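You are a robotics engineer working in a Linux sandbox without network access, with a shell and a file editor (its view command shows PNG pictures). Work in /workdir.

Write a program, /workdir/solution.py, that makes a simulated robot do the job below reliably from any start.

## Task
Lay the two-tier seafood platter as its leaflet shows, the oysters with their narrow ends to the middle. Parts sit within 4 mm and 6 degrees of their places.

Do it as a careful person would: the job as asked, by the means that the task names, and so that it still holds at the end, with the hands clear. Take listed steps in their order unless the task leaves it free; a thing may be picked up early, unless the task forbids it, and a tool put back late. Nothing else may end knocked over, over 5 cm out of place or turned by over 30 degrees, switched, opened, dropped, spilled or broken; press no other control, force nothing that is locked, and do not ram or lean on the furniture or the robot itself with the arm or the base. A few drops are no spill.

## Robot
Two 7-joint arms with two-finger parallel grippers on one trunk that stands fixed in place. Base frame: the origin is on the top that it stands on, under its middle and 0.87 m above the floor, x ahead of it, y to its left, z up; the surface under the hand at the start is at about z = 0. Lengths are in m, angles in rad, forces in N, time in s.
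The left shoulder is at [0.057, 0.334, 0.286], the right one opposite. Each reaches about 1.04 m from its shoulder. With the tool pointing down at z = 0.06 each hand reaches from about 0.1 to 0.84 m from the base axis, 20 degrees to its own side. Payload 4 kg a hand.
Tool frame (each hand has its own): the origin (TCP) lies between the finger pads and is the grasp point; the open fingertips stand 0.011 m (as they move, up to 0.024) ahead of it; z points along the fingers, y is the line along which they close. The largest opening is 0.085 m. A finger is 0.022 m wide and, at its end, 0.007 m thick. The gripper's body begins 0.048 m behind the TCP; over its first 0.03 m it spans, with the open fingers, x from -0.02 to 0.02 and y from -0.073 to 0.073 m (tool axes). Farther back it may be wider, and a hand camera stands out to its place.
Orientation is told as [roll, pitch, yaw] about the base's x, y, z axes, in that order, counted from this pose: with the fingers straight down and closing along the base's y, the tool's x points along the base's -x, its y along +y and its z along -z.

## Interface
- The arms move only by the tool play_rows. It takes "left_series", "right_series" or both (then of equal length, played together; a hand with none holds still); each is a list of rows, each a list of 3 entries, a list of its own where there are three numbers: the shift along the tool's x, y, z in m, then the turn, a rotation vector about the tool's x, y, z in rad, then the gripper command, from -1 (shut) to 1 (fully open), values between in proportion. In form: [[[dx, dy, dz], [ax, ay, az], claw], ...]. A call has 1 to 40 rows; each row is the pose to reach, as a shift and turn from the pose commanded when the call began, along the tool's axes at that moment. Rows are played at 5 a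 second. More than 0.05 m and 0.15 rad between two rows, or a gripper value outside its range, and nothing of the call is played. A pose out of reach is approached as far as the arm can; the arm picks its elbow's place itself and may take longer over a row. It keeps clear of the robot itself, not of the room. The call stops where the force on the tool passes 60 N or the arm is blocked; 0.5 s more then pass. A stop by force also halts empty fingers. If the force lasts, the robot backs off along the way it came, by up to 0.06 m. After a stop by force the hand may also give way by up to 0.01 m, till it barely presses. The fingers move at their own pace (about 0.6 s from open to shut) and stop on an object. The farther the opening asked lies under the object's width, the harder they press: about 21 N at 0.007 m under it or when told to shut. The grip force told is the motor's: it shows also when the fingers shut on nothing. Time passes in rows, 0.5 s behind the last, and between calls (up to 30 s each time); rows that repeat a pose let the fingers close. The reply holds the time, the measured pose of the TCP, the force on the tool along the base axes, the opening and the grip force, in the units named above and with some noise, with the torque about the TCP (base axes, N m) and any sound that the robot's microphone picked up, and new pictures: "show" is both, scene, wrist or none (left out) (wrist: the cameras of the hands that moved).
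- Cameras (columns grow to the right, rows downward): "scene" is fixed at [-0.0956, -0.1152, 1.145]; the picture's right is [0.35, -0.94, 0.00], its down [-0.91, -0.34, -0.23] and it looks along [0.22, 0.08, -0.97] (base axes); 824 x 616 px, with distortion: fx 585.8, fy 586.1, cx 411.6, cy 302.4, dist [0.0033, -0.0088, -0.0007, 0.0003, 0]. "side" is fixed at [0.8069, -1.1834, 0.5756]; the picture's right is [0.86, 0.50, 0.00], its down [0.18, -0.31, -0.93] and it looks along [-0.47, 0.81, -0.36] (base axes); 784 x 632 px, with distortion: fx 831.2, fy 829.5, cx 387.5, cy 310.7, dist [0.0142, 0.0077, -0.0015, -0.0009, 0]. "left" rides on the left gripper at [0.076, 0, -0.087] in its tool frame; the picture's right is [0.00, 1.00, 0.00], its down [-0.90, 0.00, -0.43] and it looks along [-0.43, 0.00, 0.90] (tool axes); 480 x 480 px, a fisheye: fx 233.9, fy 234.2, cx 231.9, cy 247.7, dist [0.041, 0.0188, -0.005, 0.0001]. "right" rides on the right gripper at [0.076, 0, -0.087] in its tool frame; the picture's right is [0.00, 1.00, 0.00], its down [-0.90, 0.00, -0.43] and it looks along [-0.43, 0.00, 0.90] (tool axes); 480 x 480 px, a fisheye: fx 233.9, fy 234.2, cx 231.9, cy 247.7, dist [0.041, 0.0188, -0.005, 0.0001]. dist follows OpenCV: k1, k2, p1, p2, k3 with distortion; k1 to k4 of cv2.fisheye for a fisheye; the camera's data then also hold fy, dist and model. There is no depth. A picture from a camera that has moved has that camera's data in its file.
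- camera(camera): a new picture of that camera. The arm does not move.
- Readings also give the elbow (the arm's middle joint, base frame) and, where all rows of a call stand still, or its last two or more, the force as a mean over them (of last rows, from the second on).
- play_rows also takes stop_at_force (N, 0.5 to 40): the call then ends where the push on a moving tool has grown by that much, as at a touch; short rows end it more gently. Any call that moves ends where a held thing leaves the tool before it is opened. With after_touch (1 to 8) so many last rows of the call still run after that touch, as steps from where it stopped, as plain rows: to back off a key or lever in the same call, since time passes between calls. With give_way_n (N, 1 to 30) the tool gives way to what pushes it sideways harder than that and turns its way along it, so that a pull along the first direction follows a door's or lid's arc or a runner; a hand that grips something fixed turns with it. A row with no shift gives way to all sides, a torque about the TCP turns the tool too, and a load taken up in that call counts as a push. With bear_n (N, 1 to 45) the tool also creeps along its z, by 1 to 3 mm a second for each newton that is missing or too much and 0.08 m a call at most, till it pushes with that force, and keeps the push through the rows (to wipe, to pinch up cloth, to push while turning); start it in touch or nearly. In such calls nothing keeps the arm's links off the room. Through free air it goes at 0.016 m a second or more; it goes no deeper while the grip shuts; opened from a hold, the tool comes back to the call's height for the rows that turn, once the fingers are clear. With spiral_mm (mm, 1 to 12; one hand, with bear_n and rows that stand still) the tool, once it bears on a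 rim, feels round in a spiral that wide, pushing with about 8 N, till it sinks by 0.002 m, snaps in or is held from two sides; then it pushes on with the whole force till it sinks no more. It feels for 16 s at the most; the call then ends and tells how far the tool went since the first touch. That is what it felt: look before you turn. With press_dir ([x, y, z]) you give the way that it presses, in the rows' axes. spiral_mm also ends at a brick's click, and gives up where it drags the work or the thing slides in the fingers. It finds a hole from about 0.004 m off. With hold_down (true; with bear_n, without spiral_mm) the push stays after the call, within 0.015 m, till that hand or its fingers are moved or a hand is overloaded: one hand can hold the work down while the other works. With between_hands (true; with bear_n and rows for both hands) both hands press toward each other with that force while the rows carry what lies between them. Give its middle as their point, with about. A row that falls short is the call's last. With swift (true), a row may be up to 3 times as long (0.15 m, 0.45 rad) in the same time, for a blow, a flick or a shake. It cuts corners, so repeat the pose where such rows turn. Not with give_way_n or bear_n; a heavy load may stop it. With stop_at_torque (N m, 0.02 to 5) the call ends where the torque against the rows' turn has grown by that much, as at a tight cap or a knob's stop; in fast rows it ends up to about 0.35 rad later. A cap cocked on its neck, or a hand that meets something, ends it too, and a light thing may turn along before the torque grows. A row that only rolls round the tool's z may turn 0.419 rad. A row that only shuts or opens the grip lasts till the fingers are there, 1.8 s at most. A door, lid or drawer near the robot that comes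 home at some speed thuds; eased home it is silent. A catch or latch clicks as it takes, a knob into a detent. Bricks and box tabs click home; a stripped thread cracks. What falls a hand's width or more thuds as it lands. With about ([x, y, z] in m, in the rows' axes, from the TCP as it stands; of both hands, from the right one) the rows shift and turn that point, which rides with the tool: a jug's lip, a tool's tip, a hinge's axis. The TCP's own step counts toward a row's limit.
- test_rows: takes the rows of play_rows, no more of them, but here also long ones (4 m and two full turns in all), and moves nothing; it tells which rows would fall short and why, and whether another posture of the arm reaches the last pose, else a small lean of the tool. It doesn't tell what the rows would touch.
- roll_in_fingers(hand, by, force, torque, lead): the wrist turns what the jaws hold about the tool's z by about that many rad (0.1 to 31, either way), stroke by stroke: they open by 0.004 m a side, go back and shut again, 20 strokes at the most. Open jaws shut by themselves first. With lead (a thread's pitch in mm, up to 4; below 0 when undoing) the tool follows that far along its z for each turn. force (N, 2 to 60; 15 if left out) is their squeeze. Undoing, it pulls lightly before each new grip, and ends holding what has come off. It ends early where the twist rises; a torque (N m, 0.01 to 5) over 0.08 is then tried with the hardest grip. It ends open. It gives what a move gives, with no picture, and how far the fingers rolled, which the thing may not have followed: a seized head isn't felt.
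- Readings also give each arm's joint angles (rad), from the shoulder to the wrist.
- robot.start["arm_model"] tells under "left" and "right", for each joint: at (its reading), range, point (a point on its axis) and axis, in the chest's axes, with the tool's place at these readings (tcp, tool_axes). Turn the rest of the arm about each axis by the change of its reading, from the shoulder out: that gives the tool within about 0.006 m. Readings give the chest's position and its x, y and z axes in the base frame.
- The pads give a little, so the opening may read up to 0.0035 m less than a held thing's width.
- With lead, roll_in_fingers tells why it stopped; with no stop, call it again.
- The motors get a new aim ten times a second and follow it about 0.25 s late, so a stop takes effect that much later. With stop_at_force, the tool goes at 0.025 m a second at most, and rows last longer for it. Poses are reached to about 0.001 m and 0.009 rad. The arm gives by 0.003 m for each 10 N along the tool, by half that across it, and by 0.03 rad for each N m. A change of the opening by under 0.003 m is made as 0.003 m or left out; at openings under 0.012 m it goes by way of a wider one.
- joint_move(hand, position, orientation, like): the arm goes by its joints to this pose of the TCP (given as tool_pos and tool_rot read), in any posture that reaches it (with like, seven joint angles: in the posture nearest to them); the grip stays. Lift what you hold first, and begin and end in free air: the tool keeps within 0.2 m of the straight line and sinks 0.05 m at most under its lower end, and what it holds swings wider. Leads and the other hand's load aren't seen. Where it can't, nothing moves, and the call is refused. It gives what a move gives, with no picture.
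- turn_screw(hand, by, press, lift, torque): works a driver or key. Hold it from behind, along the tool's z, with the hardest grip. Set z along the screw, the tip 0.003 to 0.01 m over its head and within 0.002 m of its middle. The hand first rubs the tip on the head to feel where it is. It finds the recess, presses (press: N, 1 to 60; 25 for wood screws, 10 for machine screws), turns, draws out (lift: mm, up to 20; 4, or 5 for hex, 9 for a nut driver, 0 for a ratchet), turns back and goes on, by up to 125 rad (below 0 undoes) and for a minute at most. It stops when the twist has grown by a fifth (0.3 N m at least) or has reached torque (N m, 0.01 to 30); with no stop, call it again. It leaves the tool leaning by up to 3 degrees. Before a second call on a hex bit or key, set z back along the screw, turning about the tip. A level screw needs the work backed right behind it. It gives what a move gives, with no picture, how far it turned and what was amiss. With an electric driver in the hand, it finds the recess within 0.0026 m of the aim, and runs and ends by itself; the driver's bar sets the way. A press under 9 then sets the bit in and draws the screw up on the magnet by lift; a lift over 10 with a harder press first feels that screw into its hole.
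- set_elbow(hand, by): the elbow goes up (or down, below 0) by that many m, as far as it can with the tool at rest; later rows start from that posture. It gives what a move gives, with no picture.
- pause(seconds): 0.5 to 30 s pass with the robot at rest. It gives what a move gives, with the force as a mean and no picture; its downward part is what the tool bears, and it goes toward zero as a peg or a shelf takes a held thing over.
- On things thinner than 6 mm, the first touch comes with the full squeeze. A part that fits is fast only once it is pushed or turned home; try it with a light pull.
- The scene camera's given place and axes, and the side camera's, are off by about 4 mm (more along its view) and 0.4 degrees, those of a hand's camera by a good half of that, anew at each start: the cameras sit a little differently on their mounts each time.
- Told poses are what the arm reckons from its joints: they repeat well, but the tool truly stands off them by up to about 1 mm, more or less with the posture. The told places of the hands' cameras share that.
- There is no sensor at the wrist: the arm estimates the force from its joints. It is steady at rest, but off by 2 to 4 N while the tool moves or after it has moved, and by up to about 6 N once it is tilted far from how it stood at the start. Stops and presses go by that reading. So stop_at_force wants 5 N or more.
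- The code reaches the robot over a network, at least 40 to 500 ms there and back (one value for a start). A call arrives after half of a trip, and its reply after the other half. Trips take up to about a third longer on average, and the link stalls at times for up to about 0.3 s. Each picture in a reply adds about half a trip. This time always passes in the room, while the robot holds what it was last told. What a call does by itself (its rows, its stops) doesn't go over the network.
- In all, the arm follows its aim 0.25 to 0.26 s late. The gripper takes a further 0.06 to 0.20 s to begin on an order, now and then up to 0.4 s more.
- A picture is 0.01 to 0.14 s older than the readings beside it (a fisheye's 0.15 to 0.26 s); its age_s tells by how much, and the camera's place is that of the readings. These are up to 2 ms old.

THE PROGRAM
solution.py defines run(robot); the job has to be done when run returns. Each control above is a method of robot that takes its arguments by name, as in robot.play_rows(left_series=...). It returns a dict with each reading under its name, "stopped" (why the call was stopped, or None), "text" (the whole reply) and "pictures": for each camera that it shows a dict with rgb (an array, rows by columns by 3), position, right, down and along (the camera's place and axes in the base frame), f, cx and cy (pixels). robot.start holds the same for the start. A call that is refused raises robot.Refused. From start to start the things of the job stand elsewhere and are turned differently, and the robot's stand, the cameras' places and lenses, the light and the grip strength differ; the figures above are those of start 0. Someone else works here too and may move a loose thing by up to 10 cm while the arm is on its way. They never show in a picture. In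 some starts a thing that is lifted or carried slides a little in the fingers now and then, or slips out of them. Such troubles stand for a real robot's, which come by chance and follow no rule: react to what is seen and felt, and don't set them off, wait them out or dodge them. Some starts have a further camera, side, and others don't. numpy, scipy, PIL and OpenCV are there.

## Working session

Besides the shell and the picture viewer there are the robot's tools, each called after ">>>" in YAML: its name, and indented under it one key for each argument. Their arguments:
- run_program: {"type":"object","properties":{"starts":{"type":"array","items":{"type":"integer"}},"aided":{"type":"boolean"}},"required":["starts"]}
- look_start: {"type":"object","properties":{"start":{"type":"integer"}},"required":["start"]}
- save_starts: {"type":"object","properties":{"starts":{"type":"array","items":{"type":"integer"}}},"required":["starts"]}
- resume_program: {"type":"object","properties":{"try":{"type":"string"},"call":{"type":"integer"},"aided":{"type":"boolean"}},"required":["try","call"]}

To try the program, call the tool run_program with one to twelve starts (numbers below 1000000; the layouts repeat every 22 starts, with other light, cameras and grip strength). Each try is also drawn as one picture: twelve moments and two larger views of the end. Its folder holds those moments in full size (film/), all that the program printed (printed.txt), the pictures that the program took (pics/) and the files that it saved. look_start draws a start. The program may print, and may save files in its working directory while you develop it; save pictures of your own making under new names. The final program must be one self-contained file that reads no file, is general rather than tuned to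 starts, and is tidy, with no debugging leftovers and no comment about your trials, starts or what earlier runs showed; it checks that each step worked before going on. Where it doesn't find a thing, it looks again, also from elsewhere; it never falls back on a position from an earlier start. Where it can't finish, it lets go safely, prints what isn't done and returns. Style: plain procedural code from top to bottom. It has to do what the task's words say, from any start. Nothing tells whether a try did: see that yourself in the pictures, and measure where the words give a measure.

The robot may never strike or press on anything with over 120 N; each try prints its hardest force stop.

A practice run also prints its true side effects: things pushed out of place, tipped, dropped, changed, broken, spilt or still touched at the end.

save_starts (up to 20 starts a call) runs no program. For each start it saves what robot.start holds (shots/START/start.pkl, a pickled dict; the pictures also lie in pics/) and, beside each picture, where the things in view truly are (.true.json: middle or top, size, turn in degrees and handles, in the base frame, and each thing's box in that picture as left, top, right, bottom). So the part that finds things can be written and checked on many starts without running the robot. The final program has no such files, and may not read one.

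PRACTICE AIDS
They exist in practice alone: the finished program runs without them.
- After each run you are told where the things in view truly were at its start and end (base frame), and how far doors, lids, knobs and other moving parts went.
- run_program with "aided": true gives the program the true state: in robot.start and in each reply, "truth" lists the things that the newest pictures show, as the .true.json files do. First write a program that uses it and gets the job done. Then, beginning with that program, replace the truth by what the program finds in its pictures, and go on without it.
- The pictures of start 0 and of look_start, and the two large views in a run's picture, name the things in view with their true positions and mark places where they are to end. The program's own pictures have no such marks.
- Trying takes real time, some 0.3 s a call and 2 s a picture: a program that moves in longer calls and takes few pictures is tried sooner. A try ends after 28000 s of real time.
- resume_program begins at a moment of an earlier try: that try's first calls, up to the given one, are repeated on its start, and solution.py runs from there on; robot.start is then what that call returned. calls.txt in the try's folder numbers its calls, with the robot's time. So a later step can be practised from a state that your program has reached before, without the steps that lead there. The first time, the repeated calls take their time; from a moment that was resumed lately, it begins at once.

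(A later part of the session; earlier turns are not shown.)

```bash
cd /workdir && wc -l src/*.py && cat src/a_head.py src/b_cam.py
```

```text
  133 src/a_head.py
   91 src/b_cam.py
   65 src/b_dmarks.py
   58 src/b_fit.py
  347 src/c_plan.py
  114 src/d_move.py
  316 src/e_look.py
  253 src/f_main.py
 1377 total
"""Lay the two-tier seafood platter in the order of its leaflet.

Lengths are in metres and angles in radians. A pose is a 4 x 4 matrix in the
base frame. A part's own frame has its origin in the middle of its underside.
A stance is a tool pose written as [x, y, z, yaw, pitch, roll].
"""
from dataclasses import dataclass
from types import SimpleNamespace

import cv2
import numpy as np
from scipy.spatial import KDTree
from scipy.spatial.transform import Rotation

HANDS = ("right", "left")
UP = np.array([0.0, 0.0, 1.0])
WIDE_OPEN = 0.085
ROUND = 24

# radius, height: the part's size; folds: how many turns of it look the same;
# width: the opening when it is held; squeeze: the opening asked for then;
# grip_z: the height at which the pads meet it; tip_z: how low the fingertips
# may reach beside it; start_z, laid_z: how high it stands before and after.
KINDS = {
    "lemon": SimpleNamespace(radius=0.025, height=0.028, folds=ROUND, hand="right", width=0.047,
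                             squeeze=0.0425, grip_z=0.026, tip_z=0.012, start_z=0, laid_z=0.016),
    "pot": SimpleNamespace(radius=0.024, height=0.031, folds=ROUND, hand="right", width=0.047,
                           squeeze=0.042, grip_z=0.024, tip_z=0.012, start_z=0, laid_z=0.016),
    "oyster": SimpleNamespace(radius=0.040, height=0.020, folds=1, hand="left", width=0.048,
                              squeeze=0.043, grip_z=0.017, tip_z=0.010, start_z=0.004, laid_z=0.016),
    "stand": SimpleNamespace(radius=0.051, height=0.100, folds=4, hand="right", width=0.007,
                             squeeze=0, grip_z=0.095, tip_z=0.074, start_z=0, laid_z=0.016),
    "dish": SimpleNamespace(radius=0.078, height=0.034, folds=ROUND, hand="right", width=0.004,
                            squeeze=0, grip_z=0.028, tip_z=0.019, start_z=0, laid_z=0.106),
    "urchin": SimpleNamespace(radius=0.024, height=0.027, folds=5, hand="left", width=0.045,
                              squeeze=0.041, grip_z=0.014, tip_z=0.006, start_z=0.004, laid_z=0.124),
}
OYSTER_END_TO_END = SimpleNamespace(**{**vars(KINDS["oyster"]), "width": 0.079, "squeeze": 0.073})
SEATED = ("stand", "dish")
PLATTER_RADIUS, PLATTER_RIM_Z = 0.1643, 0.031
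HOLLOW_Z, RIDGE_Z = 0.016, 0.024
SOCKET_RADIUS, SOCKET_Z = 0.0075, 0.034
LEG_CIRCLE = 0.048
LEG_ANGLES = np.radians([45, 135, 225, 315])
SOCKETS = np.array([[LEG_CIRCLE * np.cos(at), LEG_CIRCLE * np.sin(at), SOCKET_Z] for at in LEG_ANGLES])

# The leaflet's steps, each a list of places: kind, bearing in degrees (0 is
# away from the robot, 90 is to its left) and distance from the platter's middle.
LEAFLET = [
    [("lemon", 54, 0.112), ("lemon", 234, 0.112), ("pot", 90, 0.112), ("pot", 270, 0.112)],
    [("oyster", bearing, 0.112) for bearing in (18, 126, 162, 198, 306, 342)],
    [("stand", 0, 0.0)],
    [("dish", 0, 0.0)],
    [("urchin", bearing, 0.042) for bearing in (60, 180, 300)],
]


@dataclass(eq=False)
class Part:
    """A part as last seen; place is its entry in the leaflet once it lies there."""
    kind: str
    pose: np.ndarray
    place: tuple = None
    doubtful: bool = False


class Trouble(Exception):
    """A step did not go as planned and has to be begun afresh."""


# ---------------------------------------------------------------- geometry

def wrap(angle, period=2 * np.pi):
    return (angle + period / 2) % period - period / 2


def make_pose(position=(0, 0, 0), turn=(0, 0, 0)):
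    pose = np.tile(np.eye(4), np.shape(position)[:-1] + (1, 1))
    pose[..., :3, :3] = Rotation.from_rotvec(turn).as_matrix()
    pose[..., :3, 3] = position
    return pose


def shifted(pose, shift):
    return make_pose(shift) @ pose


def yaw_of(pose):
    return np.arctan2(pose[1, 0], pose[0, 0])


def tilt_of(pose):
    return np.arccos(np.clip(pose[2, 2], -1, 1))


def apart(a, b):
    """The horizontal distance between two poses."""
    return np.linalg.norm(a[:2, 3] - b[:2, 3])


def transform(pose, points):
    return points @ np.swapaxes(pose[..., :3, :3], -1, -2) + pose[..., None, :3, 3]


def polar(radius, angle, z):
    return np.stack(np.broadcast_arrays(radius * np.cos(angle), radius * np.sin(angle), z), -1)


def circle(radius, z, count):
    return polar(radius, np.arange(count) * 2 * np.pi / count, z)


def stance_pose(stance):
    stance = np.asarray(stance, float)
    turns = Rotation.from_euler("ZYX", stance[..., 3:].reshape(-1, 3)).as_matrix()
    pose = np.zeros(stance.shape[:-1] + (4, 4))
    pose[..., :3, :3] = turns.reshape(stance.shape[:-1] + (3, 3)) * [-1, 1, -1]
    pose[..., :3, 3] = stance[..., :3]
    pose[..., 3, 3] = 1
    return pose


def as_stance(pose):
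    turns = Rotation.from_matrix(pose[..., :3, :3] * [-1, 1, -1]).as_euler("ZYX")
    return np.concatenate([pose[..., :3, 3], turns], -1)


def at_height(stance, z):
    stance = np.array(stance, float)
    stance[..., 2] = z
    return stance


# ----------------------------------------------------------------- cameras

# Colours as (log of red over green, log of green over blue), with their spreads.
COLOURS = {"yellow": (0.11, 0.72, 0.15, 0.38), "pink": (0.30, 0.0, 0.16, 0.15),
           "orange": (0.58, 0.52, 0.22, 0.30), "beige": (0.07, 0.20, 0.09, 0.12),
           "brass": (0.25, 0.90, 0.25, 0.55)}


def project(view, points):
    x, y, z = np.moveaxis((points - view.pose[:3, 3]) @ view.pose[:3, :3], -1, 0).astype(np.float32)
    if view.fisheye:
        k1, k2, k3, k4 = view.dist
        radius = np.sqrt(x * x + y * y) + 1e-9
        angle = np.minimum(np.arctan2(radius, z), 1.6)
        square = angle * angle
        scale = angle * (1 + square * (k1 + square * (k2 + square * (k3 + square * k4)))) / radius
        u, v = x * scale, y * scale
    else:
        k1, k2, p1, p2, k3 = view.dist
        x, y = np.clip([x, y] / np.maximum(z, 1e-3), -1.3, 1.3)
        square = x * x + y * y
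        scale = 1 + square * (k1 + square * (k2 + square * k3))
        u = x * scale + 2 * p1 * x * y + p2 * (square + 2 * x * x)
        v = y * scale + 2 * p2 * x * y + p1 * (square + 2 * y * y)
    return np.stack([u * view.focal[0] + view.centre[0], v * view.focal[1] + view.centre[1]], -1)


def sample(image, pixels):
    flat = pixels.reshape(-1, pixels.shape[-2], 2).astype(np.float32)
    values = cv2.remap(image, flat, None, cv2.INTER_LINEAR)
    return values.reshape(pixels.shape[:-1] + image.shape[2:])


def blur(image, sigma):
    return cv2.GaussianBlur(image, (0, 0), sigma)


def free_pixels(view, opening):
    """Where a hand's picture shows the room rather than its own gripper or the lens's edge."""
    mask = np.zeros(view.rgb.shape[:2], np.uint8)
    lens = project(view, transform(view.pose, circle(np.sin(1.08), np.cos(1.08), 48)))
    cv2.fillPoly(mask, [lens.round().astype(np.int32)], 1)
    half, tip = opening / 2, tip_reach(opening)
    side = np.array([[0.02, 0.55 * half, -0.055], [-0.011, half, tip - 0.04], [-0.011, half, tip],
                     [0.011, half, tip], [0.011, half + 0.008, tip], [0.011, half + 0.015, tip - 0.021],
                     [0.011, half + 0.016, tip - 0.038], [0.011, half + 0.03, tip - 0.042],
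                     [0.02, 0.07, -0.07], [0.02, 0.12, -0.14], [0.02, 0.02, -0.2]])
    gripper = project(view, transform(view.tool, np.vstack([side[::-1], side * [1, -1, 1]])))
    cv2.fillPoly(mask, [gripper.round().astype(np.int32)], 0)
    return cv2.erode(mask, np.ones((7, 7))).astype(np.float32)


def find_features(rgb, free):
    """Maps of colours, of directed steps in light and hue, of edges and of graininess."""
    level = rgb.mean(2)
    grey = np.median(rgb[(free > 0) & (level >= np.median(level[free > 0]))], 0)
    light = blur(rgb, 0.7) / grey + 0.04
    slopes = np.stack(np.gradient(light, axis=(1, 0)), 2) * (free / blur(light.mean(2), 6))[..., None, None]
    features = {"level": np.tanh(np.log(light[..., 0])) * free}
    for name, mix in (("light", [0.5, 0.4, 0.1]), ("warm", [0.7, 0.3, -1]), ("red", [2, -2, 0])):
        slope = slopes @ np.float32(mix)
        features[name] = slope / np.sqrt(3.5 * blur((slope ** 2).sum(2), 4) + 0.018 ** 2)[..., None]
    across, down = slopes[:, :, 0], slopes[:, :, 1]
    edges = np.dstack([(across ** 2 - down ** 2).mean(2), (2 * across * down).mean(2)])
    energy = (across ** 2 + down ** 2).mean(2)
    features["edge"] = edges / (0.5 * energy + 1.5 * blur(energy, 3) + 0.01 ** 2)[..., None]
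    grain = blur(energy, 2) - np.linalg.norm(blur(edges, 2), axis=2)
    features["grain"] = grain / (grain + 0.015 ** 2)
    hues = -np.diff(np.log(light))
    for name, (red, green, red_spread, green_spread) in COLOURS.items():
        off = (hues - np.float32([red, green])) / np.float32([red_spread, green_spread])
        features[name] = free / (1 + (off ** 2).sum(2) ** 2)
    return features


def camera_pose(picture):
    axes = np.array([picture["right"], picture["down"], picture["along"]]).T
    return make_pose(picture["position"], Rotation.from_matrix(axes).as_rotvec())


def make_view(picture, pose, tool=None, opening=0):
    """A picture's features together with its camera's pose and lens."""
    view = SimpleNamespace(pose=pose, tool=tool, rgb=picture["rgb"].astype(np.float32),
                           fisheye=picture["model"] == "fisheye", dist=[float(k) for k in picture["dist"]],
                           focal=[float(picture["f"]), float(picture["fy"])],
                           centre=[float(picture["cx"]), float(picture["cy"])])
    view.free = np.ones_like(view.rgb[..., 0]) if tool is None else free_pixels(view, opening)
    view.features = find_features(view.rgb, view.free)
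    return view
```

```bash
cd /workdir && cat src/c_plan.py src/d_move.py
```

```text
# -------------------------------------------------------------- kinematics

WRIST_BACK = 0.309
HAND_BALLS = np.array([
    [0, 0, 0, 0.025], [0, 0.03, -0.005, 0.018], [0, -0.03, -0.005, 0.018],
    [0, 0.048, -0.06, 0.028], [0, -0.048, -0.06, 0.028], [0.076, 0, -0.095, 0.025],
    [0.04, 0, -0.16, 0.042], [0, 0, -0.11, 0.042], [0, 0, -0.17, 0.046],
    [0, 0, -0.24, 0.046], [0, 0, -WRIST_BACK, 0.055]])
MAST = [([0, 0, 0], [0, 0, 0.06], 0.05), ([-0.08, 0, 0.105], [0.062, 0, 0.105], 0.028),
        ([0, 0, 0.11], [-0.2, 0, 0.9], 0.025), ([-0.15, -0.06, 0.85], [-0.15, 0.06, 0.85], 0.08)]


def read_arm(start, hand):
    model = start["arm_model"][hand]
    chest = make_pose(start["chest position"])
    chest[:3, :3] = np.array(start["chest axes"]).T
    tool = make_pose(model["tcp"], Rotation.from_matrix(np.array(model["tool_axes"]).T).as_rotvec())
    axes = np.array(model["axis"]) @ chest[:3, :3].T
    points = transform(chest, np.array(model["point"]))
    return SimpleNamespace(at=np.array(model["at"]), limits=np.array(model["range"]),
                           axes=axes / np.linalg.norm(axes, axis=1, keepdims=True), points=points,
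                           tool=chest @ tool, shoulder=np.r_[points[0, :2], points[1, 2]])


def forward(arm, joints):
    """Tool poses, joint places and joint axes for rows of joint angles."""
    moved = np.tile(np.eye(4), (len(joints), 1, 1))
    step = moved.copy()
    points, axes = [], []
    for point, axis, angle in zip(arm.points, arm.axes, (joints - arm.at).T):
        points.append(moved[:, :3, :3] @ point + moved[:, :3, 3])
        axes.append(moved[:, :3, :3] @ axis)
        step[:, :3, :3] = Rotation.from_rotvec(angle[:, None] * axis).as_matrix()
        step[:, :3, 3] = point - step[:, :3, :3] @ point
        moved = moved @ step
    return moved @ arm.tool, np.stack(points, 1), np.stack(axes, 1)


def follow(arm, joints, poses, rounds=3):
    """Reach the poses with the least joint motion; also tell what error is left."""
    for _ in range(rounds):
        tool, points, axes = forward(arm, joints)
        turn = Rotation.from_matrix(poses[:, :3, :3] @ tool[:, :3, :3].transpose(0, 2, 1))
        error = np.c_[poses[:, :3, 3] - tool[:, :3, 3], 0.3 * turn.as_rotvec()]
        slopes = np.concatenate([np.cross(axes, tool[:, None, :3, 3] - points), 0.3 * axes], 2)
        normal = slopes.transpose(0, 2, 1) @ slopes + 1e-5 * np.eye(6)
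        change = (slopes @ np.linalg.solve(normal, error[..., None]))[..., 0]
        joints = joints + change / np.maximum(1, np.abs(change).max(1, keepdims=True) / 0.6)
    return joints, np.linalg.norm(error, axis=1)


def wrist_of(stances):
    return stances[..., :3] - WRIST_BACK * stance_pose(stances)[..., :3, 2]


def postures(arm, stances, swing):
    """Elbow-up joint angles for the stances, with the elbow swung aside by about swing."""
    offset = wrist_of(stances) - arm.shoulder
    bearing = np.arctan2(offset[:, 1], offset[:, 0])
    signs = np.sign(forward(arm, np.zeros((1, 7)))[2][0].sum(1))
    joints = np.tile([0, 0.7, 0, 1.8, 0, 0.7, 0.0], (len(stances), 1))
    joints[:, 0], joints[:, 2] = bearing + swing, -1.2 * swing
    tool = forward(arm, joints * signs)[0]
    joints[:, 6] = np.arctan2(-tool[:, 0, 1], tool[:, 1, 1]) - stances[:, 3]
    joints, error = follow(arm, joints * signs, stance_pose(stances), 10)
    return wrap(joints), error


def joint_room(arm, joints):
    room = np.minimum(joints - arm.limits[:, 0], arm.limits[:, 1] - joints)
    return (room * [1, 1, 1, 3, 1, 1, 1]).min(1)


# --------------------------------------------------------------- clearance

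def other(hand):
    return "left" if hand == "right" else "right"


def joints_now(job, hand):
    return np.array(job.now[hand + "_joint angles"])


def ball_room(job, hand, centres, radii):
    """Free room between balls on an arm and the robot's body or the edge of the work area."""
    tool, points, _ = forward(job.arms[other(hand)], joints_now(job, other(hand))[None])
    shoulder, elbow, wrist = points[0, [1, 3, 5]]
    rods = MAST + [(arm.shoulder * [1, 1, 0], arm.shoulder, 0.048) for arm in job.arms.values()]
    rods += [(shoulder, elbow, 0.08), (elbow, wrist, 0.08), (wrist, tool[0, :3, 3], 0.11)]
    room = np.full(centres.shape[:-1], np.inf)
    for a, b, radius in rods:
        along = np.subtract(b, a)
        share = np.clip((centres - a) @ along / (along @ along), 0, 1)
        room = np.minimum(room, np.linalg.norm(centres - a - share[..., None] * along, axis=-1) - radius)
    x, y, z = np.moveaxis(centres, -1, 0)
    middle = job.platter[:3, 3]
    spots = np.array([middle] + [part.pose[:3, 3] for part in job.parts])
    wall = max(middle[1] + 0.56, spots[:, 1].max() + 0.09) - y
    clutter = np.maximum(y - min(middle[1] - 0.62, spots[:, 1].min() - 0.1), z - 0.33)
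    leaflet = np.max([0.87 * (middle[0] + 0.175 - x) + 0.5 * z, z - 0.3, abs(y - middle[1]) - 0.29], 0)
    leaflet = np.maximum(leaflet, np.where(abs(y - middle[1]) > 0.15, leaflet + 0.02, leaflet))
    return (np.min([room, wall, clutter, leaflet], 0) - radii).min(-1)


def arm_room(job, hand, joints):
    tool, points, _ = forward(job.arms[hand], joints)
    links = [points[:, 2], points[:, 3], (points[:, 3] + points[:, 4]) / 2, points[:, 4]]
    centres = np.concatenate([transform(tool, HAND_BALLS[:, :3]), np.stack(links, 1)], 1)
    return ball_room(job, hand, centres, np.r_[HAND_BALLS[:, 3], 0.045, 0.06, 0.05, 0.045])


def body_points(kind):
    """Points on the surface of a part, in its own frame."""
    size = KINDS[kind]
    if kind == "oyster":
        return np.vstack([circle(1, 0.018, 24) * [0.04, 0.024, 1], circle(0.01, 0.02, 4)])
    if kind == "stand":
        legs = [polar(LEG_CIRCLE, LEG_ANGLES, z) for z in np.arange(0, 0.09, 0.012)]
        return np.vstack(legs + [circle(size.radius, size.height, 32)])
    if kind == "dish":
        return np.vstack([circle(size.radius, size.height, 64), circle(size.radius, 0.012, 32),
                          circle(0.055, 0.005, 24), circle(0.025, 0.005, 12)])
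    return np.vstack([circle(size.radius, size.height, 16), circle(size.radius, size.height / 2, 16),
                      circle(size.radius / 2, size.height, 6)])


def obstacles(job, without=None):
    """Points on the platter and the parts; the space under the upper tier counts as filled."""
    platter = [circle(PLATTER_RADIUS, PLATTER_RIM_Z, 120), SOCKETS]
    parts = [transform(part.pose, body_points(part.kind)) for part in job.parts if part is not without]
    points = np.vstack([transform(job.platter, np.vstack(platter))] + parts)
    high = points[points[:, 2] > 0.125][::2]
    return np.vstack([points] + [at_height(high, z) for z in np.arange(0.04, 0.11, 0.02)])


def safe_height(job):
    return max(0.2, obstacles(job)[:, 2].max() + 0.09)


def tip_reach(opening):
    """How far the fingertips stand ahead of the TCP at this opening."""
    return 0.024 - 0.013 * (max(opening - 0.01, 0) / 0.075) ** 2.2


def hand_room(job, stances, opening, points):
    """Free room between the hand at each stance and the points, the ice or the counter."""
    half, tip = opening / 2, tip_reach(opening)
    boxes = np.array([
        [[-0.011, half - 0.008, tip - 0.04], [0.011, half + 0.007, tip]],
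        [[-0.011, half - 0.008, tip - 0.04], [0.011, half + 0.013, tip - 0.02]],
        [[-0.019, -1, -0.048], [0.019, min(half + 0.04, 0.075), tip - 0.039]],
        [[-0.02, -1, -0.1], [0.02, 0.075, -0.048]],
        [[-0.04, -1, -0.3], [0.04, 0.045, -0.078]],
        [[0.04, -1, -0.12], [0.097, 0.018, -0.074]],
        [[0, -1, -0.18], [0.075, 0.047, -0.14]]])
    poses = stance_pose(stances)
    local = transform(np.linalg.inv(poses), points).astype(np.float32)
    local[..., 1] = np.abs(local[..., 1])
    room = np.full(len(stances), 0.1)
    floor = np.where(np.linalg.norm(stances[:, :2] - job.platter[:2, 3], axis=1) < PLATTER_RADIUS, 0.02, 0.003)
    for low, high in boxes.astype(np.float32):
        gap = np.linalg.norm(local - np.clip(local, low, high), axis=-1)
        corners = np.array([[x, y, high[2]] for x in (low[0], high[0]) for y in (-high[1], high[1])])
        above = (transform(poses, corners)[..., 2].min(1) - floor) * (4 if high[2] > 0 else 1)
        room = np.min([room, gap.min(1, initial=0.1), above], 0)
    return room


# ---------------------------------------------------------------- planning

def squeeze_cost(room, least, plenty):
    """Nothing where there is plenty of room, rising as it shrinks, endless under the least."""
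    return np.where(room < least, np.inf, np.clip((plenty - room) / (plenty - least), 0, 1) ** 2)


def stance_cost(job, hand, stances, opening, points):
    reach = np.linalg.norm(wrist_of(stances) - job.arms[hand].shoulder, axis=1)
    balls = transform(stance_pose(stances), HAND_BALLS[:, :3])
    cost = squeeze_cost(reach, 0.252, 0.28) + squeeze_cost(-reach, -0.71, -0.66)
    cost += np.where(np.all(np.abs(stances[:, 4:]) < [1.1, 0.7], 1), 6 * np.abs(stances[:, 5]), np.inf)
    cost += 2 * squeeze_cost(ball_room(job, hand, balls, HAND_BALLS[:, 3]), 0.005, 0.045)
    able = np.isfinite(cost)
    if able.any():
        near = points[np.linalg.norm(points[:, :2] - stances[:, :2].mean(0), axis=1) < 0.25]
        cost[able] += 2 * squeeze_cost(hand_room(job, stances[able], opening, near), 0.001, 0.018)
    return cost


def posture_cost(job, hand, joints, error):
    cost = squeeze_cost(joint_room(job.arms[hand], joints), 0.08, 0.35)
    cost += squeeze_cost(arm_room(job, hand, joints), 0.003, 0.04)
    return np.where(error < 0.01, cost, np.inf)


def grips(kind, size):
    """The tool poses at which a part can be held, in its own frame."""
    if kind == "stand":
        holds = [(LEG_CIRCLE, at, at + side) for at in (33.75, 56.25) for side in (-90, 90)]
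    elif kind == "dish":
        holds = [(size.radius - 0.002, 0, side) for side in (-90, 90)]
    elif size is OYSTER_END_TO_END:
        holds = [(0, 0, yaw) for yaw in (-90, 90)]
    elif kind == "oyster":
        holds = [(0.006, 0, yaw) for yaw in (0, 180)]
    else:
        holds = [(0, 0, yaw) for yaw in np.arange(0, 360 / size.folds, 18)]
    poses = []
    for pitch in np.radians([0, 8, -8, 15, -15, 21, -21, 27, -27, 33, -33, 39, -39, 45, -45, 51]):
        edge = 0.012 * np.sin(pitch) if kind in ("oyster", "dish", "urchin") else 0
        depth = (size.grip_z - size.tip_z - (0.011 - abs(edge)) * abs(np.sin(pitch))) / np.cos(pitch)
        from_pad = make_pose([edge, 0, depth - tip_reach(size.width)])
        for radius, bearing, yaw in holds:
            pad = np.r_[polar(radius, np.radians(bearing), size.grip_z), np.radians(yaw), pitch, 0]
            poses.append(stance_pose(pad) @ from_pad)
    return np.array(poses)


def carry_way(arm, starts, ends):
    """Stances from start to end that lead the wrist in a bow round the shoulder."""
    share = np.linspace(0, 1, 11)[:, None]
    way = starts + share[..., None] * (ends - starts)
    first, last = [(wrist_of(s) - arm.shoulder) @ [1, 1j, 0] for s in (starts, ends)]
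    radius = abs(first + share * (last - first))
    radius += np.maximum(0.38 - radius, 0) * np.sin(np.pi * share)
    bearing = np.angle(first) + share * (np.angle(last) - np.angle(first))
    way[..., :2] += (polar(radius, bearing, 0) + arm.shoulder - wrist_of(way))[..., :2]
    return way


def plan_move(job, part, size, goals, hands):
    """Ways of carrying a part to one of the goal poses, best first."""
    held = grips(part.kind, size)
    turned = np.array([make_pose(turn=2 * np.pi * fold / size.folds * UP) @ held for fold in range(size.folds)])
    picks = as_stance(np.vstack(part.pose @ turned))
    places = as_stance(np.vstack([np.vstack(goal @ turned) for goal in goals]))
    pairs = np.argwhere(np.subtract.outer(np.arange(len(picks)), np.arange(len(places))) % len(held) == 0)
    outward = np.angle((places[:, :3] - job.platter[:3, 3]) @ [1, 1j, 0])
    blindness = 0.3 * (1 - np.cos(places[:, 3] - outward))
    points = obstacles(job, part)
    plans = []
    for hand in sorted(hands, key=lambda name: name != size.hand):
        extra = 1.5 * (hand != size.hand)
        if plans and min(plan.cost for plan in plans) < extra + 1:
            break
        arm = job.arms[hand]
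        pick_cost = stance_cost(job, hand, picks, min(size.width + 0.008, WIDE_OPEN), points)
        pick_cost += np.abs(picks[:, 4]) + np.maximum(-picks[:, 4], 0) + extra
        place_cost = stance_cost(job, hand, places, min(size.width + 0.01, WIDE_OPEN), points) + blindness
        place_cost += np.abs(places[:, 4]) + np.maximum(-places[:, 4], 0)
        i, j = np.tile(pairs, (2, 1)).T
        turn = wrap(places[j, 3] - picks[i, 3])
        turn[len(pairs):] -= np.copysign(2 * np.pi, turn[len(pairs):])
        rough = pick_cost[i] + place_cost[j] + 0.1 * np.abs(turn) ** 1.5
        order = np.argsort(rough)[:min(np.isfinite(rough).sum(), 900)]
        for begin in range(0, len(order), 60):
            if plans and min(plan.cost for plan in plans) < rough[order[begin]] + 0.7:
                break
            k = np.repeat(order[begin:begin + 60], 3)
            swing = np.tile([0, 0.6, -0.6], len(k) // 3)
            starts, ends = picks[i[k]], places[j[k]]
            ends[:, 3] = starts[:, 3] + turn[k]
            level = np.maximum(starts[:, 2], ends[:, 2]) + 0.05
            way = carry_way(arm, at_height(starts, level), at_height(ends, level))
            joints, error = postures(arm, starts, swing)
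            above, above_error = follow(arm, joints, stance_pose(at_height(starts, safe_height(job))), 6)
            cost = np.maximum(posture_cost(job, hand, joints, error), posture_cost(job, hand, above, above_error))
            for stances in [*way, ends, at_height(ends, safe_height(job))]:
                joints, error = follow(arm, joints, stance_pose(stances), 4)
                cost = np.maximum(cost, posture_cost(job, hand, joints, error))
            cost += rough[k] + 0.2 * np.abs(swing)
            plans += [SimpleNamespace(hand=hand, size=size, cost=cost[n], pick=starts[n], place=ends[n],
                                      goal=j[k[n]] // len(picks), joints=above[n])
                      for n in np.flatnonzero(np.isfinite(cost))]
    return sorted(plans, key=lambda plan: plan.cost)


def goal_pose(job, place):
    kind, bearing, distance = place
    yaw = {"oyster": np.radians(bearing), "urchin": -np.pi / 2}.get(kind, 0)
    return job.platter @ make_pose(polar(distance, np.radians(bearing), KINDS[kind].laid_z), yaw * UP)


def twist_between(old, new):
    change = old[:3, :3].T @ new[:3, :3]
    return np.arctan2(change[1, 0] - change[0, 1], change[0, 0] + change[1, 1])


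def turn_between(kind, old, new):
    """The least turn about its own axis that makes a part at one pose look as at the other."""
    folds = KINDS[kind].folds
    return 0 if folds == ROUND else wrap(twist_between(old, new), 2 * np.pi / folds)


def carried_along(stance, kind, old, new):
    """The stance that has the same hold on a part at a new pose as this one has at the old."""
    new = new @ make_pose(turn=(turn_between(kind, old, new) - twist_between(old, new)) * UP)
    moved = as_stance(new @ np.linalg.inv(old) @ stance_pose(stance))
    moved[3] = stance[3] + wrap(moved[3] - stance[3])
    return moved


def backed_off(pose, distance):
    """A tool pose raised as straight up as its jaws allow."""
    way = UP - pose[2, 1] * pose[:3, 1]
    return shifted(pose, distance * way / np.linalg.norm(way))


def roomy_spots(job, part, crowded):
    """Free spots near a part, at which it leaves more room to take hold of the crowded one."""
    spots = on_floor(job, part.kind, spot_grid(part.pose[:2, 3] - 0.12, part.pose[:2, 3] + 0.12, 0.008)).reshape(-1, 3)
    poses = make_pose(spots) @ make_pose(turn=yaw_of(part.pose) * UP)
    others = KDTree(obstacles(job, part)[:, :2])
    gap = others.query(transform(poses, body_points(part.kind))[..., :2])[0].min(1)
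    radius = KINDS[part.kind].radius
    free = np.linalg.norm(spots[:, :2] - job.platter[:2, 3], axis=1) > PLATTER_RADIUS
    free &= (gap > 0.012) & (spots[:, 0] > 0.18) & (ball_room(job, KINDS[part.kind].hand, spots[:, None], radius) > 0.04)
    away = np.linalg.norm(spots[:, :2] - crowded.pose[:2, 3], axis=1)
    merit = np.minimum(gap, 0.025) + (-0.1 if part is crowded else 0.3) * away
    return poses[free][np.argsort(-merit[free])[:12:3]]


def carry_poses(job, part, plan):
    """Tool poses from above the pick to above the place, just clear of what stands below."""
    way = carry_way(job.arms[plan.hand], plan.pick[None], plan.place[None])[:, 0]
    points = obstacles(job, part)
    if np.all(np.abs(plan.place - plan.pick) < [0.012, 0.012, 0.012, 0.25, 0.25, 0.25]):
        points = points[points[:, 2] < part.pose[2, 3] + 0.022]
    span = 0.07 + 2 * KINDS[part.kind].radius + 0.08 * np.abs(way[:, 4:5])
    near = np.linalg.norm(points[:, :2] - way[:, None, :2], axis=2) < span
    floor = np.where(near, points[:, 2], 0.02).max(1) + 0.015
    lowest = transform(part.pose, np.vstack([body_points(part.kind), 0 * UP]))[:, 2].min()
    return stance_pose(at_height(way, floor + plan.pick[2] - lowest))


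def view_stances(target, distance, yaws, pitches):
    """Stances from which a hand's camera sees the target above the fingers."""
    stances = np.array([[*target, yaw, pitch, 0] for yaw in yaws for pitch in pitches])
    sight = np.array([0.076, 0, -0.087]) + distance * np.array([-0.34, 0, 0.94])
    stances[:, :3] -= stance_pose(stances)[:, :3, :3] @ sight
    return stances


def park_stance(job, hand):
    side = 0.38 if hand == "left" else -0.38
    return np.array([0.42, job.platter[1, 3] + side, 0.3, np.sign(side), 0, 0])


# ------------------------------------------------------------------ motion

def tool_now(job, hand):
    return stance_pose(np.r_[job.now[hand + "_tool_pos"] - job.drift[hand], job.now[hand + "_tool_rot"][::-1]])


def difference(a, b):
    """The shift and the turn, in a's axes, that lead from pose a to pose b."""
    change = np.linalg.inv(a) @ b
    return change[:3, 3], Rotation.from_matrix(change[:3, :3]).as_rotvec()


def as_rows(job, hand, origin, poses):
    claw = float(np.clip(2 * job.opening[hand] / WIDE_OPEN - 1, -1, 1))
    return [[*(entry.tolist() for entry in difference(origin, pose)), claw] for pose in poses]


def eased(way, step):
    """Poses a row apart along the way, with a soft start and a soft end."""
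    legs = [difference(a, b) for a, b in zip(way, way[1:])]
    ends = np.cumsum([0] + [max(np.linalg.norm(shift) / step, np.linalg.norm(turn) / 0.13, 1e-6)
                            for shift, turn in legs])
    count = int(np.ceil(ends[-1])) + 3
    speed = np.minimum(np.minimum(np.arange(count) + 1, count - np.arange(count)) / 4, 1)
    poses = []
    for at in np.interp(np.cumsum(speed) / speed.sum() * ends[-1], ends, np.arange(len(ends))):
        leg = min(int(at), len(legs) - 1)
        poses.append(way[leg] @ make_pose(*(np.array(legs[leg]) * (at - leg))))
    return poses


def glide(job, hand, way, step=0.03, **options):
    """Move the tool through the poses and let it settle; return why it stopped early, if it did."""
    origin = tool_now(job, hand)
    poses = eased([origin, *way], step) + [way[-1]] * 2
    for begin in range(0, len(poses), 40):
        rows = as_rows(job, hand, origin, poses[begin:begin + 40])
        job.now = job.robot.play_rows(**{hand + "_series": rows}, **options)
        if job.now["stopped"]:
            break
        origin = poses[begin + len(rows) - 1]
    return job.now["stopped"]


def arrive(job, hand, way, step=0.03, **options):
    for poses in (way, way[-1:]):
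        stopped = glide(job, hand, poses, step, **options)
        shift, turn = map(np.linalg.norm, difference(tool_now(job, hand), way[-1]))
        if stopped or shift > 0.02:
            break
        if shift < 0.002 and turn < 0.025:
            return
    raise Trouble(stopped or f"the {hand} hand fell short")


def in_reach(job, hand, way):
    rows = as_rows(job, hand, tool_now(job, hand), way)
    return "would fall short" not in job.robot.test_rows(**{hand + "_series": rows})["text"]


def set_fingers(job, hand, opening):
    job.opening[hand] = min(opening, WIDE_OPEN)
    job.now = job.robot.play_rows(**{hand + "_series": as_rows(job, hand, np.eye(4), [np.eye(4)] * 3)})


def rise(job, hand):
    tool = tool_now(job, hand)
    if tool[2, 3] < safe_height(job) - 0.005:
        glide(job, hand, [shifted(tool, (safe_height(job) - tool[2, 3]) * UP)])


def route_room(job, hand, route):
    joints = np.vstack([np.linspace(a, b, 16) for a, b in zip(route, route[1:])])
    heights = forward(job.arms[hand], joints)[0][:, 2, 3]
    return min(arm_room(job, hand, joints).min(), heights.min() - safe_height(job) + 0.06)


def swing_to(job, hand, joints):
    """Take the empty hand to a posture, high above the things on the counter."""
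    rise(job, hand)
    arm, now = job.arms[hand], joints_now(job, hand)
    home = postures(arm, park_stance(job, hand)[None], 0)[0][0]
    stops = [[], [np.r_[home[:6], (now[6] + joints[6]) / 2]],
             [np.r_[home[:6], now[6]], np.r_[home[:6], joints[6]]]]
    route = max(stops, key=lambda via: min(route_room(job, hand, [now, *via, joints]), 0.01))
    for posture in route + [joints]:
        stance = as_stance(forward(arm, posture[None])[0][0]).tolist()
        try:
            job.now = job.robot.joint_move(hand=hand, position=stance[:3], orientation=stance[3:][::-1],
                                           like=posture.tolist())
        except job.robot.Refused as refusal:
            raise Trouble(str(refusal))
        if job.now["stopped"]:
            raise Trouble(job.now["stopped"])


def swing_to_any(job, hand, stances):
    """Go to whichever of the stances is easiest to take up."""
    swing = np.tile([0, 0.6, -0.6], len(stances))
    joints, error = postures(job.arms[hand], np.repeat(stances, 3, 0), swing)
    cost = posture_cost(job, hand, joints, error) + 0.2 * np.abs(swing)
    cost += 0.05 * np.abs(joints - joints_now(job, hand)).max(1)
    if not np.isfinite(cost).any():
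        raise Trouble(f"the {hand} arm has no posture for that place")
    swing_to(job, hand, joints[np.argmin(cost)])
    return stances[np.argmin(cost) // 3]


def park(job, hand):
    stance = park_stance(job, hand)
    if np.linalg.norm(tool_now(job, hand)[:3, 3] - stance[:3]) > 0.02:
        swing_to_any(job, hand, stance + np.outer([0, -0.4, 0.4], [0, 0, 0, 1, 0, 0]))
```

```bash
cd /workdir && cat src/e_look.py
```

```text
# ----------------------------------------------------------------- looking

# Scores of agreement that count as a find anywhere, and where a part is expected.
SURE, FAIR = 0.56, 0.42
PLATTER_SURE = 0.68


def view_of(job, camera, picture):
    if camera not in HANDS:
        return make_view(picture, camera_pose(picture))
    tool = tool_now(job, camera)
    return make_view(picture, tool @ job.mount[camera], tool, job.now[camera + "_opening"])


def take_picture(job, camera):
    return view_of(job, camera, job.robot.camera(camera=camera)["pictures"][camera])


def in_sight(view, pose, slant):
    """Whether a view looks down on a pose steeply enough, and past the gripper."""
    steep = apart(pose, view.pose) < slant * (view.pose[2, 3] - pose[2, 3])
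    return steep and sample(view.free, project(view, pose[None, :3, 3]))[0] > 0


def look(job, hand):
    """A hand's view. Where it shows the platter, that corrects the arm's own reckoning."""
    job.drift[hand] = np.zeros(3)
    view = take_picture(job, hand)
    landmarks = [("socket", job.platter @ make_pose(socket)) for socket in SOCKETS]
    landmarks += [("dish", goal_pose(job, part.place)) for part in job.parts if part.kind == "dish" and part.place]
    landmarks = [(kind, pose) for kind, pose in landmarks if in_sight(view, pose, 1.25)]
    fits = [(*fit([view], kind, pose, [0.005, 0.005, 0, 0, 0, 0]), pose) for kind, pose in landmarks]
    shifts = [(seen - pose)[:3, 3] for seen, score, pose in fits if score > 0.65]
    job.drift[hand] += sum(shifts) / (len(shifts) + 0.3)
    view.pose, view.tool = shifted(view.pose, -job.drift[hand]), tool_now(job, hand)
    view.platter_gone = len(landmarks) >= 3 and not shifts
    return view


def look_down(job, hand, x, y, yaws, pitches=(0.15, 0.3, 0.5)):
    """A hand's view of a spot on the counter from high above."""
    park(job, other(hand))
    stance = swing_to_any(job, hand, view_stances([x, y, 0.03], 0.32, yaws, pitches))
    job.opening[hand] = WIDE_OPEN
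    arrive(job, hand, [stance_pose(stance)])
    return look(job, hand)


def views_round(job, pose):
    """Views of a pose from one side after another, as far as a hand gets there."""
    hand = "left" if pose[1, 3] > job.platter[1, 3] / 2 else "right"
    job.rounds += 1
    for bearing in job.rounds * 0.7 + np.radians([0, 120, 240, 180, 60, 300]):
        x, y, _ = pose[:3, 3] + polar(0.13, bearing, 0)
        try:
            yield look_down(job, hand, x, y, wrap(bearing + np.linspace(-1.4, 1.4, 8)), (0.25, 0.35, 0.5))
        except Trouble:
            continue


def views_of_counter(job):
    """Views of the counter from ever more places."""
    for hand in HANDS:
        park(job, hand)
    yield take_picture(job, "scene")
    for hand in HANDS:
        yield look(job, hand)
    x, y = job.platter[:2, 3]
    posts = [("right", 0.17, -0.15), ("right", 0.2, -0.47), ("right", 0.47, y - 0.33), ("right", x, y - 0.15),
             ("left", 0.17, 0.12), ("left", 0.42, y + 0.33), ("left", 0.2, y + 0.4), ("left", x, y + 0.15)]
    job.rounds += 1
    aside = polar(0.04, 2 * job.rounds, 0)
    for hand, x, y in posts:
        try:
            yield look_down(job, hand, x + aside[0], y + aside[1], np.arange(-3, 3, 0.4))
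        except Trouble:
            continue


def spot_grid(low, high, step):
    return np.stack(np.meshgrid(np.arange(low[0], high[0], step), np.arange(low[1], high[1], step), 0), -1)[:, :, 0]


# ------------------------------------------------------ finding the platter

def find_platter(job, views):
    """Search the views for the platter; tell whether one of them shows it."""
    grid = spot_grid((0.15, -0.45), (0.65, 0.45), 0.005)
    found = [fit([view], "platter", spot, flat_limits("platter", 0.02), draws=4000)
             for view in views for spot in candidates(view, "platter", grid)]
    pose, score = max(found, key=lambda entry: entry[1], default=(None, 0))
    if score > PLATTER_SURE:
        job.platter = make_pose(pose[:3, 3], wrap(yaw_of(pose), np.pi) * UP)
    return score > PLATTER_SURE


def sight_sockets(job, hand):
    """The pixels of the platter's sockets, from two sides and from two heights."""
    middle = job.platter[:3, 3] + SOCKET_Z * UP
    bearing = np.angle((middle - job.arms[hand].shoulder) @ [1, 1j, 0])
    sightings = []
    for yaw in (bearing - np.pi / 2, bearing + np.pi / 2):
        far = swing_to_any(job, hand, view_stances(middle, 0.28, yaw + np.array([0, 0.2, -0.2]), [0.25]))
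        for stance in (far, view_stances(middle, 0.16, [far[3]], [far[4]])[0]):
            arrive(job, hand, [stance_pose(stance)])
            view = take_picture(job, hand)
            find_platter(job, [view])
            for socket in SOCKETS:
                pose, score = fit([view], "socket", job.platter @ make_pose(socket), [0.003, 0.003, 0, 0, 0, 0])
                if score > 0.5:
                    sightings.append((view, socket, project(view, pose[:3, 3])))
    return sightings


def calibrate(job, hand):
    """Find just where the platter stands and how a hand's camera sits on its mount."""
    park(job, other(hand))
    job.drift[hand] = np.zeros(3)
    sightings = sight_sockets(job, hand)
    spreads = np.repeat([0.05, 0, 0.2, 0.002, 0.003], [2, 1, 1, 3, 3])

    def unpack(shares):
        shift, yaw, mount_shift, mount_turn = np.split(shares * spreads, [3, 4, 7])
        return job.platter @ make_pose(shift, yaw * UP), job.mount[hand] @ make_pose(mount_shift, mount_turn)

    def misses(shares):
        platter, mount = unpack(shares)
        errors = []
        for view, socket, pixel in sightings:
            view.pose = view.tool @ mount
            errors.extend(project(view, transform(platter, socket)[0]) - pixel)
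        return np.r_[errors, 0.4 * shares]

    shares = np.zeros(len(spreads))
    for _ in range(4):
        slopes = np.array([misses(shares + step) - misses(shares) for step in 0.05 * np.eye(len(shares))]) / 0.05
        shares -= np.linalg.lstsq(slopes.T, misses(shares), rcond=None)[0]
    if len(sightings) < 11 or misses(shares).std() > 0.9:
        raise Trouble("the views of the sockets do not agree")
    job.platter, job.mount[hand] = unpack(shares)
    return job.platter


def measure_platter(job):
    views = [view_of(job, camera, picture) for camera, picture in job.now["pictures"].items()]
    found = find_platter(job, views)
    for _ in range(4):
        try:
            if found or any(find_platter(job, [view]) for view in views_of_counter(job)):
                mean = (calibrate(job, "left") + calibrate(job, "right")) / 2
                job.platter = make_pose(mean[:3, 3], yaw_of(mean) * UP)
                return
        except Trouble as trouble:
            print(f"Looking for the platter again: {trouble}")
        found = False
    raise Trouble("the platter was not found")


# -------------------------------------------------------- finding the parts

def top_of(part):
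    return part.pose[:3] @ [0, 0, KINDS[part.kind].height, 1]


def laid(job, kind):
    return any(part.kind == kind and part.place for part in job.parts)


def missing(job, kind):
    return sum(place[0] == kind for step in LEAFLET for place in step) - sum(part.kind == kind for part in job.parts)


def on_floor(job, kind, spots):
    """The spots at the height at which an upright part would stand there."""
    distance = np.linalg.norm(spots[..., :2] - job.platter[:2, 3], axis=-1)
    raised = kind == "urchin" and laid(job, "dish") or kind == "dish" and laid(job, "stand")
    floors = [KINDS[kind].laid_z if raised else HOLLOW_Z, HOLLOW_Z]
    return at_height(spots, np.select([distance < 0.065, distance < 0.16], floors, KINDS[kind].start_z))


def locate(view, kind, pose, shift, turn):
    """A resting part's pose and score, at the height and tilt of the given pose."""
    draws = 16000 if kind == "oyster" and turn > 1 else 2400
    pose, score = fit([view], kind, pose, flat_limits(kind, shift, turn), draws=draws)
    return fit([view], kind, pose, flat_limits(kind, 0.003, min(turn, 0.15))) if score > 0.3 else (pose, score)


def locate_leaning(views, part, depth):
    """A part's pose and score at any tilt, and at any depth along the first view's line of sight."""
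    top = top_of(part)
    sight = make_pose(top, Rotation.align_vectors([views[0].pose[:3, 3] - top], [UP])[0].as_rotvec())
    pose = fit(views, part.kind, part.pose, [0.006, 0.006, depth, 0.7, 0.7, 0.3], sight, 4000 * len(views))[0]
    return fit(views, part.kind, pose, [0.003, 0.003, 0.006, 0.25, 0.25, 0.15], shifted(sight, top_of(Part(part.kind, pose)) - top))


def turn_play(job, part):
    """How far a part may have turned unseen; the sockets hold the stand's turn."""
    return 0.01 if part.kind == "stand" and apart(part.pose, job.platter) < 0.005 else 0.3


def search(job, view, kind, low, high, leaning):
    """What looks like a part of this kind within the bounds, as (score, part)."""
    found = []
    grid = on_floor(job, kind, spot_grid(low, high, 0.003 if kind in SEATED else 0.005))
    for spot in candidates(view, kind, grid):
        steep = apart(spot, view.pose) < 1.5 * (view.pose[2, 3] - spot[2, 3])
        if steep and (kind in job.handled or apart(spot, job.platter) > PLATTER_RADIUS):
            pose, score = locate(view, kind, spot, 0.016 if kind == "oyster" else 0.007, np.pi)
            found.append((score, Part(kind, pose)))
            if leaning and 0.25 < score < 0.8:
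                pose, score = locate_leaning([view], Part(kind, pose), 0.04)
                found.append((score - 0.12, Part(kind, pose)))
    return found


def in_line(view, a, b):
    """Whether two parts are at the same spot of a picture; the stand is seen through."""
    sight, other_sight = top_of(a) - view.pose[:3, 3], top_of(b) - view.pose[:3, 3]
    solid = a.kind == b.kind or "stand" not in (a.kind, b.kind) and (a.kind, b.kind) != ("urchin", "dish")
    return solid and np.linalg.norm(np.cross(sight, other_sight)) < 0.018 * np.linalg.norm(sight)


def notice(job, view, target=None):
    """Bring the loose parts up to date with a view, or only those round a target; return those seen."""
    low, high = np.array([[-0.05, -0.56], [0.7, 0.58]]) + [0, job.platter[1, 3]]
    found, seen = [], []
    if target:
        low, high = np.maximum(low, target.pose[:2, 3] - 0.16), np.minimum(high, target.pose[:2, 3] + 0.16)
        pose, score = locate(view, target.kind, target.pose, 0.012, turn_play(job, target))
        found.append((max(score + 0.1, SURE) if score > FAIR else score, Part(target.kind, pose)))
    for kind in KINDS:
        if missing(job, kind) or any(part.kind == kind and not part.place for part in job.parts):
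            found += search(job, view, kind, low, high, kind in job.handled and missing(job, kind))
    for score, sighting in sorted(found, key=lambda entry: -entry[0]):
        if score < SURE or any(in_line(view, sighting, part) for part in job.parts if part.place or part in seen):
            continue
        unseen = [part for part in job.parts if part.kind == sighting.kind and not part.place and part not in seen]
        part = min(unseen, key=lambda known: apart(known.pose, sighting.pose), default=None)
        if part and apart(part.pose, sighting.pose) < (0.025 if missing(job, part.kind) else 0.13):
            part.doubtful |= apart(part.pose, sighting.pose) > 0.015 or abs(part.pose - sighting.pose)[2, 3] > 0.002
            part.pose = sighting.pose
            seen.append(part)
        elif missing(job, sighting.kind):
            sighting.doubtful = sighting.kind in job.handled
            job.parts.append(sighting)
            seen.append(sighting)
    return seen


def survey(job, views, at_least=1):
    """Go through the views until every part is found; tell whether that came about."""
    for count, view in enumerate(views, 1):
        notice(job, view)
        if count >= at_least and not any(missing(job, kind) for kind in KINDS):
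            return True
    return False


def examine(job, part):
    """Find from several sides how a part lies that may be tilted or rest on something."""
    kind, middle, shown = part.kind, part.pose[:2, 3], []
    for view in views_round(job, part.pose):
        pose, score = locate(view, kind, part.pose, 0.008, turn_play(job, part))
        found = [(score + 0.1, Part(kind, pose))] + search(job, view, kind, middle - 0.06, middle + 0.06, True)
        found = [(score, sighting) for score, sighting in found if score > FAIR + 0.05
                 and not any(in_line(view, sighting, known) for known in job.parts if known is not part)]
        if found:
            shown.append((*max(found, key=lambda entry: entry[0]), view))
        if len(shown) == 3:
            break
    part.doubtful = False
    if len(shown) < 2:
        return False
    _, sightings, views = zip(*sorted(shown, key=lambda entry: -entry[0]))
    leaning, gain = max((locate_leaning(views[n:] + views[:n], sighting, 0.04) for n, sighting in enumerate(sightings)),
                        key=lambda entry: entry[1])
    yaw = yaw_of(part.pose if turn_play(job, part) < 0.1 else leaning)
    upright = make_pose(on_floor(job, kind, top_of(Part(kind, leaning))), yaw * UP)
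    upright, score = fit(views, kind, upright, flat_limits(kind, 0.004, turn_play(job, part)))
    part.pose = leaning if gain > score + 0.08 else upright
    return max(gain, score) > FAIR


def misplacement(job, part, place):
    """How far a part is from its place, as a share of what the task allows."""
    goal = goal_pose(job, place)
    turn = 0 if part.kind == "stand" else turn_between(part.kind, part.pose, goal)
    return max(apart(part.pose, goal) / 0.004, abs(part.pose[2, 3] - goal[2, 3]) / 0.004,
               abs(turn) / np.radians(6), tilt_of(part.pose) / np.radians(6))


def inspect(job):
    """Look at the platter from both sides; a part that is not in its place counts as loose again."""
    views = []
    for hand, side in zip(HANDS, (-1, 1)):
        before = job.platter
        views.append(look_down(job, hand, before[0, 3], before[1, 3] + 0.14 * side,
                               side * np.linspace(1.2, 1.9, 5), [0.35]))
        gone = not laid(job, "dish") and agreement(views[-1], "platter", before[None])[0] < 0.5
        if gone and find_platter(job, views[-1:]):
            for part in job.parts:
                if part.place:
                    part.pose = job.platter @ np.linalg.inv(before) @ part.pose
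                part.doubtful = apart(part.pose, before) < PLATTER_RADIUS
            raise Trouble("the platter has been moved")
    for part in [part for part in job.parts if part.place and part.kind != "stand"]:
        fits = [locate(view, part.kind, goal_pose(job, part.place), 0.01, 0.25) for view in views]
        pose, score = max(fits, key=lambda entry: entry[1])
        if score > SURE and misplacement(job, Part(part.kind, pose), part.place) < 0.65:
            continue
        if not examine(job, part):
            job.parts.remove(part)
        elif misplacement(job, part, part.place) > 0.75:
            part.place = None
```

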